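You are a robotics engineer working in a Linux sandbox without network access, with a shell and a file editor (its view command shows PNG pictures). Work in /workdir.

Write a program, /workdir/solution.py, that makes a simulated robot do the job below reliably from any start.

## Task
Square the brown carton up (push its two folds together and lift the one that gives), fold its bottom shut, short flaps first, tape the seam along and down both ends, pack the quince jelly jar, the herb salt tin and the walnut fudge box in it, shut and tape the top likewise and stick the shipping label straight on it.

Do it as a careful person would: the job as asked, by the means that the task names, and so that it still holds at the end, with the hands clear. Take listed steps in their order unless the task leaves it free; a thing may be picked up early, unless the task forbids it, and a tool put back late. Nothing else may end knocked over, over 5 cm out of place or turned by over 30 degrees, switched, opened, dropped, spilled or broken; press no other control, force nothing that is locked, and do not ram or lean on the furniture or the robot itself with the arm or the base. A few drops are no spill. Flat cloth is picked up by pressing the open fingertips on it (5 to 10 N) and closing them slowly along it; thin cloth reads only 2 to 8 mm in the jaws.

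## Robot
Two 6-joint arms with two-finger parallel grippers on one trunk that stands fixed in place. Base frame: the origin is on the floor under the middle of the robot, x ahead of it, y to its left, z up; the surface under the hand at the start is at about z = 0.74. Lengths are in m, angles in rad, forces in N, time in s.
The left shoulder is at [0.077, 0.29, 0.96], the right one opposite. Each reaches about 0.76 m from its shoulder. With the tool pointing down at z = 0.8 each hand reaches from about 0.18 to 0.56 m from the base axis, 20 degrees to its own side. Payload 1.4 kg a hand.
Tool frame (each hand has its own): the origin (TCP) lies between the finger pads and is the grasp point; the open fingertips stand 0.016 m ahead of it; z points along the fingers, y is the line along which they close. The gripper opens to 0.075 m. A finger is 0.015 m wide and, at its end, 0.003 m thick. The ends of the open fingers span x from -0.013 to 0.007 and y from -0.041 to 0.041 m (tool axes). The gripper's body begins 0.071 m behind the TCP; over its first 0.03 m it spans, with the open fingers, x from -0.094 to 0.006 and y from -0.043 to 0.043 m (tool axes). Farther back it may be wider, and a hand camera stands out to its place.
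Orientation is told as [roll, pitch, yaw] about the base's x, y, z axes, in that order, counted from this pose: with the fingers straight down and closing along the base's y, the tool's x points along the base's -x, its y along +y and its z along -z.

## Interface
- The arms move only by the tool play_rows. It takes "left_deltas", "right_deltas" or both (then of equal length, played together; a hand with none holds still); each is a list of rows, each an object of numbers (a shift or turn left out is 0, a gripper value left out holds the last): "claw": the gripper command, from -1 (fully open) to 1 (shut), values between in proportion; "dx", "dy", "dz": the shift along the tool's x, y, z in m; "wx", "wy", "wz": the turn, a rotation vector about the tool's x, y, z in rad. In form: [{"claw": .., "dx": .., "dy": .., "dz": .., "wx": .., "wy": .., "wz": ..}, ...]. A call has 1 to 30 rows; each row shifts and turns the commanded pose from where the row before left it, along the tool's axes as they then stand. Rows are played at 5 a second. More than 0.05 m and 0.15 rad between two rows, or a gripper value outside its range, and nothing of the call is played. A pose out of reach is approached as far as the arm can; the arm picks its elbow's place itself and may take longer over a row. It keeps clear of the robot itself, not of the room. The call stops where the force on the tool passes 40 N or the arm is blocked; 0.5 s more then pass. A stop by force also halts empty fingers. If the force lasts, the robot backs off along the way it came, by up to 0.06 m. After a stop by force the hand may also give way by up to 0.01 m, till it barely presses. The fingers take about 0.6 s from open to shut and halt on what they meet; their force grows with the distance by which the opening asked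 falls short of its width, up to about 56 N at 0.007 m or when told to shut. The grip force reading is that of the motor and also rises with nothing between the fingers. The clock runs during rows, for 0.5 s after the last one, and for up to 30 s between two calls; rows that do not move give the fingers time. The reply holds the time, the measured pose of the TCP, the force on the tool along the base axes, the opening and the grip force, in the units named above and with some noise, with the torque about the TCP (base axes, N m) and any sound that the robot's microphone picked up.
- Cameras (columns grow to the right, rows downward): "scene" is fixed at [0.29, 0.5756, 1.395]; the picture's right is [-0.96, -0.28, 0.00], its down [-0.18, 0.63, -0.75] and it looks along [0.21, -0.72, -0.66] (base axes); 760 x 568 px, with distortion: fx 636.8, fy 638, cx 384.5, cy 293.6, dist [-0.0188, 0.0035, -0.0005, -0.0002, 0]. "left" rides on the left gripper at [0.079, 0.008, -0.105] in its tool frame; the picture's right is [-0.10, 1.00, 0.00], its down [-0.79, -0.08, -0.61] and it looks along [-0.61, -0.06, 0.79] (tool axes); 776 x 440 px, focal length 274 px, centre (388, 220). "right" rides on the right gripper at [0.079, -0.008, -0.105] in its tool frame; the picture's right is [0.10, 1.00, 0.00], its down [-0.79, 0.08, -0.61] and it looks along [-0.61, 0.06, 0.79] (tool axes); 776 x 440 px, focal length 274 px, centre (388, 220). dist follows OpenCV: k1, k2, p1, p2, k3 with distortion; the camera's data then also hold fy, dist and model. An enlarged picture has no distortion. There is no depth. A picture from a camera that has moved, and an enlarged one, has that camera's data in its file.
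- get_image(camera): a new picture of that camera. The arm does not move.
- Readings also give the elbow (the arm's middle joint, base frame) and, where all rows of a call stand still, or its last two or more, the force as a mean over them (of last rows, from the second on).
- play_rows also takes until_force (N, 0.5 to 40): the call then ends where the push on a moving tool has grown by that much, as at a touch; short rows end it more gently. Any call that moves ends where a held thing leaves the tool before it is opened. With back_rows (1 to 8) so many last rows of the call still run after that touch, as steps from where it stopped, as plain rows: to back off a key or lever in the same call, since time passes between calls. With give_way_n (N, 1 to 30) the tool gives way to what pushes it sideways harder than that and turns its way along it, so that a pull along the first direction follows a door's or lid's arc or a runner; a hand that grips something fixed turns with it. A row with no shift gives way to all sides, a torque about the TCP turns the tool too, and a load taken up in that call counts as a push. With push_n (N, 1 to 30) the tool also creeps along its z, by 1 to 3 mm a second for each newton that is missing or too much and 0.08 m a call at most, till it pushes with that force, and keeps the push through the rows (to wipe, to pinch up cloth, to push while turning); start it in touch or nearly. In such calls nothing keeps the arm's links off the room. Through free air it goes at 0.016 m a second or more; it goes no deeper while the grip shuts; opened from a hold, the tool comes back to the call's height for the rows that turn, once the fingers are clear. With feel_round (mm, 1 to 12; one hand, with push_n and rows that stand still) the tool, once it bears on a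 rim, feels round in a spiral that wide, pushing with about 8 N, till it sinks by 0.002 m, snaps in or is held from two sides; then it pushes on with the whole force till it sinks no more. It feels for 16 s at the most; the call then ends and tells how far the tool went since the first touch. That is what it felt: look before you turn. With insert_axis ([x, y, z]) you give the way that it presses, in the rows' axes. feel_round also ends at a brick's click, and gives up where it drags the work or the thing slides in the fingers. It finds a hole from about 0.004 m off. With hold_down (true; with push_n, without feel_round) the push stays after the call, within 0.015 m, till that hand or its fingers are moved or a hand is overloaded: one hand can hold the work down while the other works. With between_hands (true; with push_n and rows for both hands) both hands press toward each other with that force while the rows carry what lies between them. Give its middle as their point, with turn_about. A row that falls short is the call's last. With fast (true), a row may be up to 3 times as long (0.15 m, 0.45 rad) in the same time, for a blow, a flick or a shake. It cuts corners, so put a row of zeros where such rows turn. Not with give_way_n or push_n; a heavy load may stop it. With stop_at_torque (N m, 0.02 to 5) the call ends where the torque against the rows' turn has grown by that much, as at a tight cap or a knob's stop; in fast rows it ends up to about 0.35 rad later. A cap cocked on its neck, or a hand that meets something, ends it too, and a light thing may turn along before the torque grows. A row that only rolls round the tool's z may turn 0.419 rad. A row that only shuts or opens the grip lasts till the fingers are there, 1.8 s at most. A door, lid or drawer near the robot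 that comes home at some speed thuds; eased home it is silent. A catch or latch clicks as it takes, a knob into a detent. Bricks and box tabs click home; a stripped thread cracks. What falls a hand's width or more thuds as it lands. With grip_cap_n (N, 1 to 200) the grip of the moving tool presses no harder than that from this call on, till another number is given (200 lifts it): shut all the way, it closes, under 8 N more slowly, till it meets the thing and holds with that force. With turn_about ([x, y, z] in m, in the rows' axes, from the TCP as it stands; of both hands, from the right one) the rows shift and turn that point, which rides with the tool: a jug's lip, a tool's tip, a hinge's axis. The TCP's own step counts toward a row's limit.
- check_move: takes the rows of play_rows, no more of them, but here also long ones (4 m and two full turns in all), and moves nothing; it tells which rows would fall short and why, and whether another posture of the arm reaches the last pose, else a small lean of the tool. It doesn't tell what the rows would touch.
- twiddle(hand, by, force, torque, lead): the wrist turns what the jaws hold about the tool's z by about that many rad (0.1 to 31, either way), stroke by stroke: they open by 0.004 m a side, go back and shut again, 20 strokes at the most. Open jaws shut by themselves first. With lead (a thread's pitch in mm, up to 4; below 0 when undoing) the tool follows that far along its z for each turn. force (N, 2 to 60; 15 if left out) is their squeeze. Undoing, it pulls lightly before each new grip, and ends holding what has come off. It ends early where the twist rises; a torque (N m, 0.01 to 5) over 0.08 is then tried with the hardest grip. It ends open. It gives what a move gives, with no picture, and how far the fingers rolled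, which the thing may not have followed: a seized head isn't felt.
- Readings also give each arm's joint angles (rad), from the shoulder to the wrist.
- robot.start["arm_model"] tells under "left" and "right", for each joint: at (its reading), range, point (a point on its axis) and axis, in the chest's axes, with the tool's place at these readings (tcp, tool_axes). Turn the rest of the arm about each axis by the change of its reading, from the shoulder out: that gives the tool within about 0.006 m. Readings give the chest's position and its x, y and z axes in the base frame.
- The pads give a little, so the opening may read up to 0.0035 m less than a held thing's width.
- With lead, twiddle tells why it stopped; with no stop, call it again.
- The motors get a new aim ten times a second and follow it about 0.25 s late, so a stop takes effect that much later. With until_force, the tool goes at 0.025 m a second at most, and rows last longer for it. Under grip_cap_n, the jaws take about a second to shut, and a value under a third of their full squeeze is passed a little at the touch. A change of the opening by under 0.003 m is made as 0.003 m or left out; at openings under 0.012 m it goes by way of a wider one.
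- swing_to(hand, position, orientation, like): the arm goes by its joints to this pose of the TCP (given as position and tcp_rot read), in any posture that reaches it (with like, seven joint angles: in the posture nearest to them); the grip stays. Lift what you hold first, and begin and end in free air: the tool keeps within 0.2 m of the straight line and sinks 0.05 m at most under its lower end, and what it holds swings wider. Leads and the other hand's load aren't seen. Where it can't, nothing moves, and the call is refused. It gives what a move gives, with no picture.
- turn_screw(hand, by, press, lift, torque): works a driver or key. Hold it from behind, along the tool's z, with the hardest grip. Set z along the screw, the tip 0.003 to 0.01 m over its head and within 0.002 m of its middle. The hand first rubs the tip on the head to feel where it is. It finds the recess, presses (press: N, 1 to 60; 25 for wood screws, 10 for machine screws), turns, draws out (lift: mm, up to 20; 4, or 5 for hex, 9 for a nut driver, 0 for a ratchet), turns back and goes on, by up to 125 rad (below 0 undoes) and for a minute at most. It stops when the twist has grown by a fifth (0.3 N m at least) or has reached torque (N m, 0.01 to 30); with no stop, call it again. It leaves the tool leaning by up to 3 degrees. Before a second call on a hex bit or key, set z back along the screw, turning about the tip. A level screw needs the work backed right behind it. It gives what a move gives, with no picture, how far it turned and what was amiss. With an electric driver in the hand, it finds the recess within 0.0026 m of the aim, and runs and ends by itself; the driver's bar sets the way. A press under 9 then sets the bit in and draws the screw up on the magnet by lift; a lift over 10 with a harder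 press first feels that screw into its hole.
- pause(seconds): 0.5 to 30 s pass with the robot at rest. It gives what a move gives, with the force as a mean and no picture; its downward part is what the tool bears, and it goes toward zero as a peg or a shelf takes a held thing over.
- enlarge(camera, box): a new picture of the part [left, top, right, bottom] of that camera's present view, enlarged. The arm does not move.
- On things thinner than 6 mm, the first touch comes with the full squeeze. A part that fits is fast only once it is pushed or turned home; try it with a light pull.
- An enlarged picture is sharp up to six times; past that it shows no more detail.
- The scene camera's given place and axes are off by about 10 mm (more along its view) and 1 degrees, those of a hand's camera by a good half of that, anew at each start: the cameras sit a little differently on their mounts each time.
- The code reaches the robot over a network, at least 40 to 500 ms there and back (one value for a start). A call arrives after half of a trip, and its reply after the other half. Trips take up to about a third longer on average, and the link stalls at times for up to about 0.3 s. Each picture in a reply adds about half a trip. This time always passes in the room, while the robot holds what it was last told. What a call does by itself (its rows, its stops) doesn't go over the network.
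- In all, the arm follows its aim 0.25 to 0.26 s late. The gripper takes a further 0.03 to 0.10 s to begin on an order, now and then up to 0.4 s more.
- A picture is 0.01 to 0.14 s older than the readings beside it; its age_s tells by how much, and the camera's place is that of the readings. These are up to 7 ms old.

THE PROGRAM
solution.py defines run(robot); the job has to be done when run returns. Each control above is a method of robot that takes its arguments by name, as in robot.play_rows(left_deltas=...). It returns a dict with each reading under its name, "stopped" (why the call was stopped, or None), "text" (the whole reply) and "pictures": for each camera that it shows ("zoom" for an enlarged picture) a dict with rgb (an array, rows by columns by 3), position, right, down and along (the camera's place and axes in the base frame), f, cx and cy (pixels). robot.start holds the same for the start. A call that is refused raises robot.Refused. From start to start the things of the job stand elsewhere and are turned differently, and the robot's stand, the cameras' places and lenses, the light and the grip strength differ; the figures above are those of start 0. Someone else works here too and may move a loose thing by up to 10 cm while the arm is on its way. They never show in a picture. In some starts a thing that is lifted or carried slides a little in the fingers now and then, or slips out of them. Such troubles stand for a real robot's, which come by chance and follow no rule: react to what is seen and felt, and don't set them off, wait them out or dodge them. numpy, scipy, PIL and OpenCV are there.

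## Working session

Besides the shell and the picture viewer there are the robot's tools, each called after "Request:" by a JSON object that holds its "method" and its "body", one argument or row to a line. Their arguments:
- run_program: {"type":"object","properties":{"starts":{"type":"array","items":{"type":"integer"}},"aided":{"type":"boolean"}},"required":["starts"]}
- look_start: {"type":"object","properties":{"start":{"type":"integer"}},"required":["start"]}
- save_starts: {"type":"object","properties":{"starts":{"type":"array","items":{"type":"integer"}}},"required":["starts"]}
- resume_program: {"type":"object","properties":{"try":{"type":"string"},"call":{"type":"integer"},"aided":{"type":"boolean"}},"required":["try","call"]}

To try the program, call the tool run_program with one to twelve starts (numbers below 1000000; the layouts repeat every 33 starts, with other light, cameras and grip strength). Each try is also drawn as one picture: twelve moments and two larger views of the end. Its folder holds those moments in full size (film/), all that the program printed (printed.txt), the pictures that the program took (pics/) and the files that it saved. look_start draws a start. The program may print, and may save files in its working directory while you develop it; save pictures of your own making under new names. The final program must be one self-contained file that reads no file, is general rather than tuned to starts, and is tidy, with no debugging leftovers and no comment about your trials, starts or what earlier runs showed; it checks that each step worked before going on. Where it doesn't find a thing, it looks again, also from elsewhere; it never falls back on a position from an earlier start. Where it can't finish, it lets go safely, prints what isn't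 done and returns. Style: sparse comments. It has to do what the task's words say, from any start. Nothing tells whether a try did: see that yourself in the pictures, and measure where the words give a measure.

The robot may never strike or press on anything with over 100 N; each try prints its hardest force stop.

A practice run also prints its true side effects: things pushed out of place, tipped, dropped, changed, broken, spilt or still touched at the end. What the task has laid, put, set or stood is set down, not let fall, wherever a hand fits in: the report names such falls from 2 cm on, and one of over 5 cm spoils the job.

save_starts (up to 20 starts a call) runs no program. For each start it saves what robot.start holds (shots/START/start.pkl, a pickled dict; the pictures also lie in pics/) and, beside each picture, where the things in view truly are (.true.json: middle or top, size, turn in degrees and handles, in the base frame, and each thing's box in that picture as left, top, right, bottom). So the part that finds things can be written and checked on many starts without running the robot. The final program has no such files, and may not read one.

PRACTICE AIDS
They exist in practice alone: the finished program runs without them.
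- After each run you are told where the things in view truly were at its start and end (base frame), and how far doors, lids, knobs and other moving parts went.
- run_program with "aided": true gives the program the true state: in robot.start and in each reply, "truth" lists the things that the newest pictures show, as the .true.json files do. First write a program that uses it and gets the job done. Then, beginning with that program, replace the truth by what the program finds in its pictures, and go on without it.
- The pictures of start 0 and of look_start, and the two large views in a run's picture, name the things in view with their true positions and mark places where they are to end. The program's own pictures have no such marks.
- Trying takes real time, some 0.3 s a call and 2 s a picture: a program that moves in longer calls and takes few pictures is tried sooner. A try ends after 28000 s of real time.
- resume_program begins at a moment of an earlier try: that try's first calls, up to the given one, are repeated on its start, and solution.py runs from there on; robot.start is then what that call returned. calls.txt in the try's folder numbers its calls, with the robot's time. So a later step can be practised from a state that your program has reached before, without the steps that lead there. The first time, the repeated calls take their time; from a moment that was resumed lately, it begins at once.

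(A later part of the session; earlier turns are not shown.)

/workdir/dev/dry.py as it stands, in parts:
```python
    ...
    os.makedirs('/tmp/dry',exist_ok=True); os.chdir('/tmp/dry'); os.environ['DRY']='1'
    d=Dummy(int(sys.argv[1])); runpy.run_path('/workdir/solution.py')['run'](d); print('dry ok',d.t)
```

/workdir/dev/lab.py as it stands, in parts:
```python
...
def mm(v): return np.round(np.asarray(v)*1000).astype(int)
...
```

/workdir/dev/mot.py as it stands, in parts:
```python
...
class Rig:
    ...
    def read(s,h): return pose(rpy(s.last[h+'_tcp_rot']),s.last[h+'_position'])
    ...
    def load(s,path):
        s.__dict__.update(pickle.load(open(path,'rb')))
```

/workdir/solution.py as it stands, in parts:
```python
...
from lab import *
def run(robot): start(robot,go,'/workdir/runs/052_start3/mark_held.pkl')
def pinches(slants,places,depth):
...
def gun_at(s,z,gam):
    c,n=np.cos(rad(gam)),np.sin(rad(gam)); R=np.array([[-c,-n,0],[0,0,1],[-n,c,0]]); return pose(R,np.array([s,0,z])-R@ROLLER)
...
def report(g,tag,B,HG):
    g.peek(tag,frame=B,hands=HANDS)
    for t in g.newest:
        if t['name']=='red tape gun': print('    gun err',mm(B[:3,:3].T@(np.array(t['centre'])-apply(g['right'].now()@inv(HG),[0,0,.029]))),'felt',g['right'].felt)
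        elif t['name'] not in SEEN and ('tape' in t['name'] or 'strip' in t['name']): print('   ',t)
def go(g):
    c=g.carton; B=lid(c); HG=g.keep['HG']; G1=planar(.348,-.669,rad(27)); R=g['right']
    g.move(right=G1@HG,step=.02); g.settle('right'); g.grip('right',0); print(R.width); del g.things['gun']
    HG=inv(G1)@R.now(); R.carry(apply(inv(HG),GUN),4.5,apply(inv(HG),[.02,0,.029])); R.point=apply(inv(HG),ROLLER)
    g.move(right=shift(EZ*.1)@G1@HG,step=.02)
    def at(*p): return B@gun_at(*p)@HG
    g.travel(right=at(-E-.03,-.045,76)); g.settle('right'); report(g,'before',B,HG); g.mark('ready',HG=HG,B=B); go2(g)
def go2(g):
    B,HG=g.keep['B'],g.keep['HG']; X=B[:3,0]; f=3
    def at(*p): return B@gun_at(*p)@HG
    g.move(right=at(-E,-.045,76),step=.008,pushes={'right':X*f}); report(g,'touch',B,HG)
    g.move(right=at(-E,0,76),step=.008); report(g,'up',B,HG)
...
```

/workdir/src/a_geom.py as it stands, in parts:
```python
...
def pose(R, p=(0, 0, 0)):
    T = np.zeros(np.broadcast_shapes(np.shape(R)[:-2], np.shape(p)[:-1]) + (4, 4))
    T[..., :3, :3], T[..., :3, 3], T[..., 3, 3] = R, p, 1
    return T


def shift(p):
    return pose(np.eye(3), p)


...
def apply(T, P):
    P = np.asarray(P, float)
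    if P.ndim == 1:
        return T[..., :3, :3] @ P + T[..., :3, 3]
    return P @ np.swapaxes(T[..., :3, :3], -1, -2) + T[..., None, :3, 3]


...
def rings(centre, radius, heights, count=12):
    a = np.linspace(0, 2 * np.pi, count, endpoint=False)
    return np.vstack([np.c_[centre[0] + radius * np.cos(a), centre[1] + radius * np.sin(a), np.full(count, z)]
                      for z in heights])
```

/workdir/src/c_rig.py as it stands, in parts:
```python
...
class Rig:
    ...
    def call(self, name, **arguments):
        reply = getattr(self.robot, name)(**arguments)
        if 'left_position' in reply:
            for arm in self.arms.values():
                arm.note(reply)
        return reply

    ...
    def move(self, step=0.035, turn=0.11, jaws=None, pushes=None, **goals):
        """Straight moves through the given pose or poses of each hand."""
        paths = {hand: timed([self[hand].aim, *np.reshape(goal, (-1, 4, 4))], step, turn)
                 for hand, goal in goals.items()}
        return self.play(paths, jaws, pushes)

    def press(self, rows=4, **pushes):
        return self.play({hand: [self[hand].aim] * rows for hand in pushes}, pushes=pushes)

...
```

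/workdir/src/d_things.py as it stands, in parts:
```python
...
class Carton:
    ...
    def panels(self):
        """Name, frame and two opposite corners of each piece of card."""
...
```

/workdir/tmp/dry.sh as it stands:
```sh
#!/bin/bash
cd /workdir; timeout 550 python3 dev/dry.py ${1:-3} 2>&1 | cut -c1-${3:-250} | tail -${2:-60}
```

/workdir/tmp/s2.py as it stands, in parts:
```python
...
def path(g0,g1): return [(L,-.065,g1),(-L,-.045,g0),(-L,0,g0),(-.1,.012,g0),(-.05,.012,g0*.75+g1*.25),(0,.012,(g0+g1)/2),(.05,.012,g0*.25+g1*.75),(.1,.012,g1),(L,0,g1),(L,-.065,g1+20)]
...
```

View /workdir/tmp/a.png

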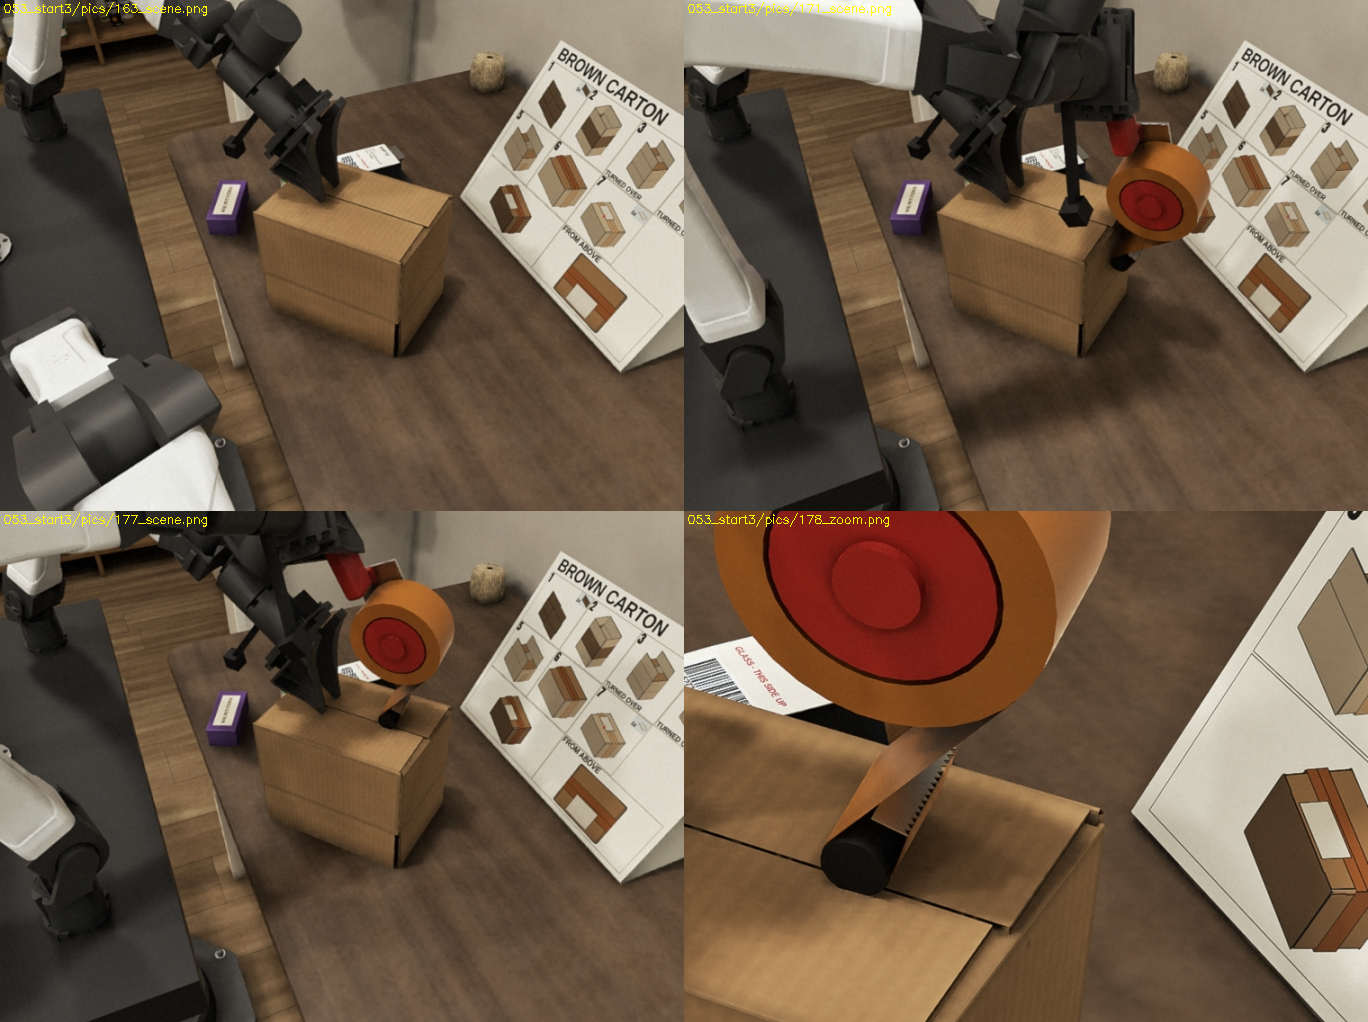

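```bash
cd /workdir; cat dev/vis.py | head -80; cat runs/053_start3/pics/178_zoom.json; cat runs/053_start3/pics/177_scene.json | head -40; python - <<'E'
import pickle,numpy as np
print(pickle.load(open('/workdir/dev/cal3.pkl','rb')).round(4))
E
```

```text
import cv2
from scipy.ndimage import map_coordinates
from mot import *
TABLE=0.74
def project(p,X,T=None):
    Y=pt(inv(p['T'] if T is None else T),X); z=np.maximum(Y[...,2:],1e-3)
    return Y[...,:2]/z*p['f']+[p['cx'],p['cy']]
def rays(p,uv,T=None):
    T=p['T'] if T is None else T; uv=np.asarray(uv,float)
    d=np.concatenate([(uv-[p['cx'],p['cy']])/p['f'],np.ones(uv.shape[:-1]+(1,))],-1)
    return d@T[:3,:3].T
def onplane(p,uv,z):
    d=rays(p,uv); o=p['T'][:3,3]; return o+d*((z-o[2])/np.minimum(d[...,2:],-1e-3))
def undist(p):
    if p.get('dist') is None: return p
    K=np.array([[p['f'],0,p['cx']],[0,p.get('fy',p['f']),p['cy']],[0,0,1]]); K2=K.copy(); K2[1,1]=p['f']
    q=dict(p); q['rgb']=cv2.undistort(p['rgb'],K,np.array(p['dist'],float),None,K2); q['dist']=None; return q
def topdown(p,z,box,res=.002):
    xs=np.arange(box[0],box[2],res); ys=np.arange(box[1],box[3],res)
    G=np.stack(np.broadcast_arrays(xs[:,None],ys[None],z),-1); uv=project(p,G).astype(np.float32)
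    return cv2.remap(p['rgb'],uv[...,0],uv[...,1],cv2.INTER_LINEAR)

# ---- hand shape
PROFILE=np.array([[.007,.016,.003],[-.002,.016,.003],[.007,0,.005],[-.018,0,.005],[.007,-.02,.012],[-.038,-.02,.012],[.007,-.037,.02],[-.057,-.037,.02],[.007,-.052,.025],[-.093,-.052,.025],[.007,-.066,.025],[-.093,-.066,.025]])
def corners(lo,hi): return np.array([[x,y,z] for x in (lo[0],hi[0]) for y in (lo[1],hi[1]) for z in (lo[2],hi[2])])
def hand_parts(width):
    parts=[]
    for s in (-1,1):
        for k in range(0,10,2):
            P=PROFILE[k:k+4]
            parts.append(np.array([[x,s*(width/2+t*u),z] for x,z,t in P for u in (0,1)]))
    parts.append(corners([-.097,-.043,-.087],[.007,.043,-.060]))
    parts.append(corners([-.073,-.029,-.2],[-.015,.029,-.087]))
    return parts
def own_mask(p,hand,width,grow=9):
    m=np.zeros(p['rgb'].shape[:2],np.uint8); T=inv(p['T'])@p['hands'][hand]
    for P in hand_parts(width):
        Y=pt(T,P); Y=Y[Y[:,2]>.01]
        if len(Y)>2:
            uv=np.clip(Y[:,:2]/Y[:,2:]*p['f']+[p['cx'],p['cy']],-3000,3000)
            cv2.fillConvexPoly(m,cv2.convexHull(uv.astype(np.int32)),1)
    return cv2.dilate(m,np.ones((2*grow+1,)*2,np.uint8))>0

def solve(f,x,steps=4,eps=1e-5):
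    """Gauss-Newton; f gives residuals in sigmas and the count of those that may be outliers."""
    x=np.array(x,float)
    for _ in range(steps):
        r,n=f(x); w=np.ones(len(r)); w[:n]=1/(1+r[:n]**2)
        J=np.array([f(x+eps*e)[0]-r for e in np.eye(len(x))]).T/eps
        x-=np.linalg.solve(J.T@(J*w[:,None]),J.T@(w*r))
    return x

def seg(a,b,n,step=.008):
    a,b=np.array(a,float),np.array(b,float); k=max(2,int(np.linalg.norm(b-a)/step))
    P=a+(b-a)*((np.arange(k)+.5)/k)[:,None]
    return np.c_[P,np.tile((b-a)/np.linalg.norm(b-a),(k,1)),np.tile(n,(k,1))]
def flat_edges():
    z=lambda x:.0075+.005*min(1,(x+.105)/.145)
    E=[seg([-.105,-.046,z(-.105)],[-.105,.046,z(-.105)],[-1,0,0]),seg([.25,-.05,z(1)],[.25,.05,z(1)],[1,0,0])]
    for s in (-1,1):
        for x,n,y in ((-.1015,-1,.12),(.2465,1,.124)): E.append(seg([x,s*.057,z(x)],[x,s*y,z(x)],[n,0,0]))
        E.append(seg([-.098,s*.1225,z(-.098)],[.034,s*.1225,z(.034)],[0,s,0]))
        E.append(seg([.047,s*.1265,z(1)],[.243,s*.1265,z(1)],[0,s,0]))
    return np.vstack(E)
def moved(E,T): return np.c_[pt(T,E[:,:3]),E[:,3:6]@T[:3,:3].T,E[:,6:9]@T[:3,:3].T]
def find_edges(p,F,E,reach,least,signed=True):
    """Strongest step of F across each model edge: (index, pixel, outward normal)."""
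    uv=project(p,E[:,:3]); t=project(p,E[:,:3]+E[:,3:6]*.001)-uv; t/=np.linalg.norm(t,axis=1)[:,None]+1e-9
    n=t[:,::-1]*[1,-1]; n*=np.where(((project(p,E[:,:3]+E[:,6:9]*.001)-uv)*n).sum(1)<0,-1,1)[:,None]
    s=np.arange(-reach-1,reach+1.01,.5)
    G=uv[:,None,None]+s[None,:,None,None]*n[:,None,None]+np.arange(-2,3)[None,None,:,None]*t[:,None,None]
    V=map_coordinates(F,[G[...,1],G[...,0]],order=1,cval=np.nan).mean(2)
    D=V[:,:-4]-V[:,4:]
    if not signed: D=np.abs(D)
    seen=np.isfinite(D[:,D.shape[1]//2]); D=np.nan_to_num(D)
    k=np.clip((D*(1-.4*(s[2:-2]/reach)**2)).argmax(1),1,D.shape[1]-2); i=np.arange(len(D))
    a,b,c=D[i,k-1],D[i,k],D[i,k+1]
    ok=seen&(b>least)&(b>=a)&(b>=c)&(a!=0)&(c!=0)
    off=s[k+2]+.25*(a-c)/np.minimum(a-2*b+c,-1e-9)
    return np.flatnonzero(ok),(uv+off[:,None]*n)[ok],n[ok],seen
{"position": [0.1991, -0.7743, 1.4222], "right": [0.9212, -0.389, 0.0], "down": [-0.2656, -0.629, -0.7306], "along": [0.2842, 0.673, -0.6828], "f": 2582.9, "cx": 17.2, "cy": 619.6, "age_s": 0.014}{"position": [0.1991, -0.7743, 1.4222], "right": [0.9212, -0.389, 0.0], "down": [-0.2656, -0.629, -0.7306], "along": [0.2842, 0.673, -0.6828], "f": 682.1, "cx": 384.5, "cy": 293.6, "fy": 683.3, "dist": [-0.0188, 0.0035, -0.0005, -0.0002, 0], "model": "radial", "age_s": 0.038}[ 1.1900e-02  7.9000e-03 -6.2000e-03  9.0000e-04  3.4600e-02  9.4000e-03
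 -6.4000e-03  2.7000e-03  9.3000e-03 -9.7000e-03 -2.3000e-03 -4.0000e-04
 -1.3000e-03  1.4000e-03  8.0000e-04 -1.1700e-02 -2.2500e-02 -9.2600e-02
  1.0000e-03 -4.1000e-03 -3.1000e-03  2.6000e-03 -3.8000e-03 -1.1000e-03
  4.4500e-01 -1.6700e-01 -1.5708e+00]
```

```bash
cd /workdir; cat > tmp/o1.py <<'E'
import sys; sys.path.insert(0,'/workdir/dev')
from lab import *
import json
g=pickle.load(open('runs/053_start3/mark_half.pkl','rb')); B=g['keep']['B']; HG=g['keep']['HG']; G=g['arms']['right'].now()@inv(HG); c=g['carton']
j=json.load(open('runs/053_start3/pics/178_zoom.json')); im=cv2.imread('runs/053_start3/pics/178_zoom.png')
T=pose(np.c_[j['right'],j['down'],j['along']],j['position'])
def pr(X): Y=apply(inv(T),X); return Y[...,:2]/Y[...,2:]*j['f']+[j['cx'],j['cy']]
def poly(X,col,closed=True): cv2.polylines(im,[pr(np.array(X)).astype(np.int32)],closed,col,1,cv2.LINE_AA)
for n,F,lo,hi in c.panels():
    if n[1]=='bottom' and n[0] in('front','back'): poly(apply(F,[[x,y,lo[2]] for x,y in ((lo[0],lo[1]),(hi[0],lo[1]),(hi[0],hi[1]),(lo[0],hi[1]))]),(0,255,0))
for z in (0.005,.029,.053): poly(apply(G,rings(ROLLER,.012,[z],24)),(255,255,0))
for z in (0.005,.053): poly(apply(G,rings([.037,.0075],.0545,[z],48)),(255,0,255))
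cv2.imwrite('tmp/a.png',im); print(apply(inv(B)@G,ROLLER),(inv(B)@G)[:3,:3].round(3))
E
python tmp/o1.py
```

```text
[-0.053  0.001  0.013] [[-0.413 -0.911  0.   ]
 [-0.004  0.002  1.   ]
 [-0.911  0.413 -0.004]]
```

View /workdir/tmp/a.png

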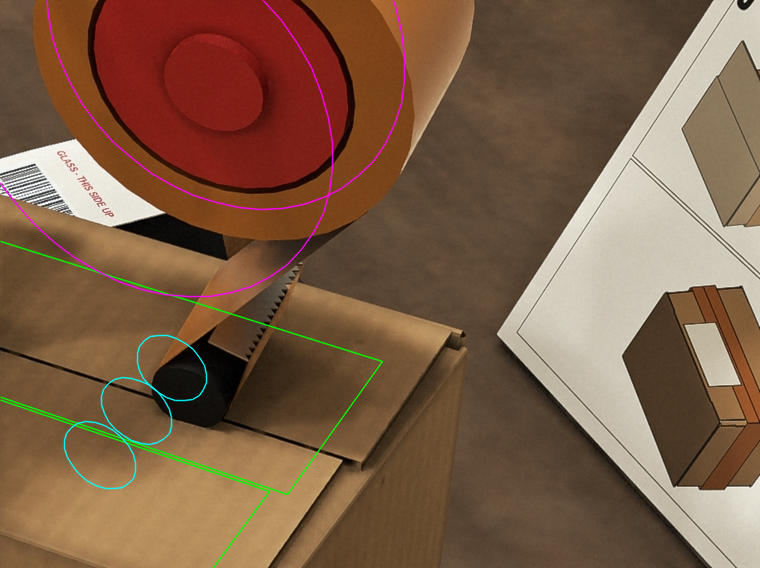

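```bash
cd /workdir; cp solution.py dev/old_053.py; python - <<'E'
s=open('dev/old_053.py').read()
i=s.index('def go(g)')
open('solution.py','w').write(s[:i].replace('052_start3/mark_held','053_start3/mark_half').replace("'felt',g['right'].felt)","'handle',mm(B[:3,:3].T@(np.array(t['handles'][0])-apply(g['right'].now()@inv(HG),[-.094,-.017,.029]))),t['tilt'],t['foot_top_z'])")+"""def go(g):
    B,HG=g.keep['B'],g.keep['HG']; HG=shift([-.065,0,.025])@pose(ry(rad(-3.5)))@shift([.065,0,-.025])@HG; g['right'].point=apply(inv(HG),ROLLER)
    def at(*p): return B@gun_at(*p)@HG
    def zoom(): g.call('enlarge',camera='scene',box=[380,150,560,285])
    report(g,'now',B,g.keep['HG'])
    g.move(right=at(-.06,.03,70),step=.01,pushes={'right':0*EZ}); g.move(right=at(-.09,.03,70)); g.move(right=at(-.09,.012,70),step=.008,pushes={'right':-EZ*4}); g.call('pause',seconds=1)
    g.move(right=at(-.07,.012,70),step=.005); report(g,'4N',B,HG); zoom()
    g.press(right=-EZ*10); g.move(right=at(-.05,.012,70),step=.005); report(g,'10N',B,HG); zoom()
    g.move(right=at(-.05,.012,105),turn=.06); g.move(right=at(-.03,.012,105),step=.005); report(g,'105',B,HG); zoom()
    g.move(right=at(-.03,.012,60),turn=.06); g.move(right=at(-.01,.012,60),step=.005); report(g,'60',B,HG); zoom()
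""")
E
bash tmp/dry.sh 3 100 200 | grep -v '^\[' | head -20
```

```text
    gun err [ 5 -2 -1] handle [ 5 11 -3] 97 [0.916, 1.251]
  CLOSE 143 {'r:(front, bottom)': 3, 'r:(back, bottom)': 3}
  CLOSE 145 {'r:(front, bottom)': 0, 'r:(back, bottom)': 1, 'r:(left, bottom)': 3}
  CLOSE 147 {'r:(front, bottom)': 0, 'r:(back, bottom)': 1, 'r:(left, bottom)': 3}
    gun err [33 -2 -8] handle [ 38  10 -12] 97 [0.916, 1.251]
  CLOSE 149 {'r:(front, bottom)': 0, 'r:(back, bottom)': 1, 'r:(left, bottom)': 3}
  CLOSE 150 {'r:(front, bottom)': 0, 'r:(back, bottom)': 1, 'r:(left, bottom)': 3}
    gun err [ -3 -28  47] handle [11 -1 38] 97 [0.916, 1.251]
  CLOSE 152 {'r:(front, bottom)': 0, 'r:(back, bottom)': 0, 'r:(left, bottom)': 0}
  CLOSE 153 {'r:(front, bottom)': 0, 'r:(back, bottom)': 1, 'r:(left, bottom)': 3}
    gun err [97 -7 44] handle [152  11  26] 97 [0.916, 1.251]
  CLOSE 155 {'r:(front, bottom)': 0, 'r:(back, bottom)': 0, 'r:(left, bottom)': 0, 'r:left arm 5': 3}
  CLOSE 156 {'r:(front, bottom)': 0, 'r:(back, bottom)': 1, 'r:left arm 4': 0, 'r:left arm 5': 0}
    gun err [-66 -31  54] handle [-67  -5  55] 97 [0.916, 1.251]
dry ok 23.0
```

Request:
{"method": "resume_program", "body": {
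  "try": "053_start3",
  "call": 142,
  "aided": true
}}

```text
start 3: the program ran to its end; ended at 267 s after 20 calls; force stops 0; side effects: parcel back bottom is still touched; parcel front bottom is still touched; parcel gun is still touched; picture: runs/054_start3/film.png
truly, at the start (base frame, m): brown carton middle [0.445, -0.167, 0.742], turned -90.0 degrees; quince jelly jar middle [0.446, 0.01, 0.777], turned -90.0 degrees; brown carton inside top [0.398, -0.167, 0.816], turned -90.0 degrees; herb salt tin middle [0.446, 0.11, 0.77], turned -90.0 degrees; walnut fudge box middle [0.317, 0.093, 0.758], turned 64.0 degrees; shipping label middle [0.559, 0.05, 0.815], turned -90.0 degrees; brown carton left bottom flap middle [0.359, -0.135, 0.748], turned to 0.0 degrees (shut 90.0, open 0.0); brown carton front bottom flap middle [0.355, -0.167, 0.742], turned to 0.0 degrees (shut 90.0, open 0.0); brown carton left wall middle [0.445, -0.135, 0.748], turned to 2.0 degrees (shut 90.0, open 0.0); brown carton back bottom flap middle [0.355, -0.312, 0.751], turned to 0.0 degrees (shut 90.0, open 0.0); brown carton right bottom flap middle [0.359, -0.345, 0.744], turned to -0.0 degrees (shut 90.0, open 0.0); brown carton back wall middle [0.445, -0.312, 0.751], turned to 178.0 degrees (shut 90.0, open 0.0); brown carton left top flap middle [0.532, -0.135, 0.748], turned to 0.0 degrees (shut 90.0, open 0.0); brown carton front top flap middle [0.536, -0.167, 0.742], turned to 0.0 degrees (shut 90.0, open 0.0); brown carton right wall middle [0.445, -0.345, 0.744], turned to 2.0 degrees (shut 90.0, open 0.0); label stand middle [0.589, 0.05, 0.777], turned -90.0 degrees
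truly, at the end (base frame, m): brown carton middle [0.498, -0.136, 0.866], turned 129.0 degrees; brown carton inside top [0.44, -0.182, 0.914], turned 129.0 degrees; herb salt tin middle [0.446, 0.11, 0.77], turned -90.0 degrees; walnut fudge box middle [0.317, 0.093, 0.758], turned 64.0 degrees; brown carton right bottom flap middle [0.394, -0.126, 0.916], turned to 90.0 degrees (shut 90.0, open 0.0); brown carton back bottom flap middle [0.408, -0.201, 0.919], turned to 90.3 degrees (shut 90.0, open 0.0); brown carton front bottom flap middle [0.469, -0.159, 0.919], turned to 90.3 degrees (shut 90.0, open 0.0); brown carton right wall middle [0.372, -0.096, 0.866], turned to 87.8 degrees (shut 90.0, open 0.0); red tape gun middle [0.429, -0.193, 1.081], turned -55.0 degrees; brown carton back wall middle [0.379, -0.224, 0.866], turned to 92.2 degrees (shut 90.0, open 0.0); brown carton left bottom flap middle [0.483, -0.234, 0.916], turned to 90.1 degrees (shut 90.0, open 0.0); brown carton left wall middle [0.505, -0.263, 0.866], turned to 87.8 degrees (shut 90.0, open 0.0); brown carton back top flap middle [0.379, -0.224, 0.776], turned to 0.5 degrees (shut 90.0, open 0.0); brown carton left top flap middle [0.506, -0.264, 0.78], turned to -1.3 degrees (shut 90.0, open 0.0); label stand middle [0.589, 0.05, 0.777], turned -90.0 degrees; carton leaflet middle [0.805, -0.24, 0.873], turned -90.0 degrees
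truly, parts that move: brown carton left bottom flap turns from 90 (shut) to 0 (open) degrees: 0 at the start, 0 to 90.1 on the way, 90.1 at the end; brown carton front bottom flap turns from 90 (shut) to 0 (open) degrees: 0 at the start, 0 to 90.3 on the way, 90.3 at the end; brown carton left wall turns from 90 (shut) to 0 (open) degrees: 2 at the start, 2 to 87.8 on the way, 87.8 at the end; brown carton back bottom flap turns from 90 (shut) to 0 (open) degrees: 0 at the start, 0 to 90.3 on the way, 90.3 at the end; brown carton right bottom flap turns from 90 (shut) to 0 (open) degrees: -0 at the start, -0 to 90 on the way, 90 at the end; brown carton back wall turns from 90 (shut) to 0 (open) degrees: 178 at the start, 92.2 to 178 on the way, 92.2 at the end; brown carton left top flap turns from 90 (shut) to 0 (open) degrees: 0 at the start, -1.3 to 0 on the way, -1.3 at the end; brown carton front top flap turns from 90 (shut) to 0 (open) degrees: 0 at the start, 0 to 0 on the way, 0 at the end
[143 240s] now mid=[ 439 -180  866] x=[-0.62  0.78  0.  ] y=[ 0.  0. -1.] wall=87.8 bb=90 fb=90 lb=90 rb=90 ft=2 l:[37  1 -5] e=[-2  2 -5] r:[-53 -12  14] e=[-3  1  1]
    gun err [ 5 -2 -1] handle [ 5 10 -3] 97 [0.915, 1.251]
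  TEXT 146 heard: rip
[149 250s] 4N mid=[ 439 -180  866] x=[-0.62  0.78  0.  ] y=[ 0.  0. -1.] wall=87.8 bb=90 fb=90 lb=90 rb=90 ft=2 l:[37  1 -5] e=[-2  2 -5] r:[-77   3  13] e=[-7  3  1]
    gun err [4 2 0] handle [ 5  9 -1] 94 [0.917, 1.251]
  TEXT 152 heard: rip
[153 254s] 10N mid=[ 439 -180  866] x=[-0.62  0.78  0.  ] y=[ 0.  0. -1.] wall=87.8 bb=90 fb=90 lb=90 rb=90 ft=2 l:[37  1 -5] e=[-2  2 -5] r:[-63   7  11] e=[-13   7  -1]
    gun err [3 2 2] handle [4 9 1] 93 [0.917, 1.251]
[157 260s] 105 mid=[ 439 -180  866] x=[-0.62  0.78  0.  ] y=[ 0.  0. -1.] wall=87.8 bb=90 fb=90 lb=90 rb=90 ft=2 l:[37  1 -5] e=[-3  2 -5] r:[-63  -5   8] e=[-33  -5  -4]
    gun err [5 7 3] handle [4 9 2] 92 [0.9, 1.227]
  TEXT 159 the left forearm leant on something, up to 6 N / heard: rip, rip
  TEXT 160 right hand out of reach, approached as far as the arm can: row 3 (row 3: the arm would meet the other arm; short by 0.003 m and 0.0 rad) / the left forearm leant on something, up to 8 N
[161 266s] 60 mid=[ 439 -180  866] x=[-0.62  0.78  0.  ] y=[ 0.  0. -1.] wall=87.8 bb=90 fb=90 lb=90 rb=90 ft=2 l:[37  1 -5] e=[-3  2 -5] r:[-31   7  10] e=[0 0 0]
    gun err [4 8 1] handle [5 7 0] 91 [0.917, 1.246]
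```

```bash
cd /workdir; ls runs | tail -5; ls runs/054_start3/pics
```

```text
050_start3
051_start3
052_start3
053_start3
054_start3
180_zoom.json
180_zoom.png
181_scene.json
181_scene.png
187_scene.json
187_scene.png
188_zoom.json
188_zoom.png
191_scene.json
191_scene.png
192_zoom.json
192_zoom.png
195_scene.json
195_scene.png
196_zoom.json
196_zoom.png
199_scene.json
199_scene.png
200_zoom.json
200_zoom.png
```

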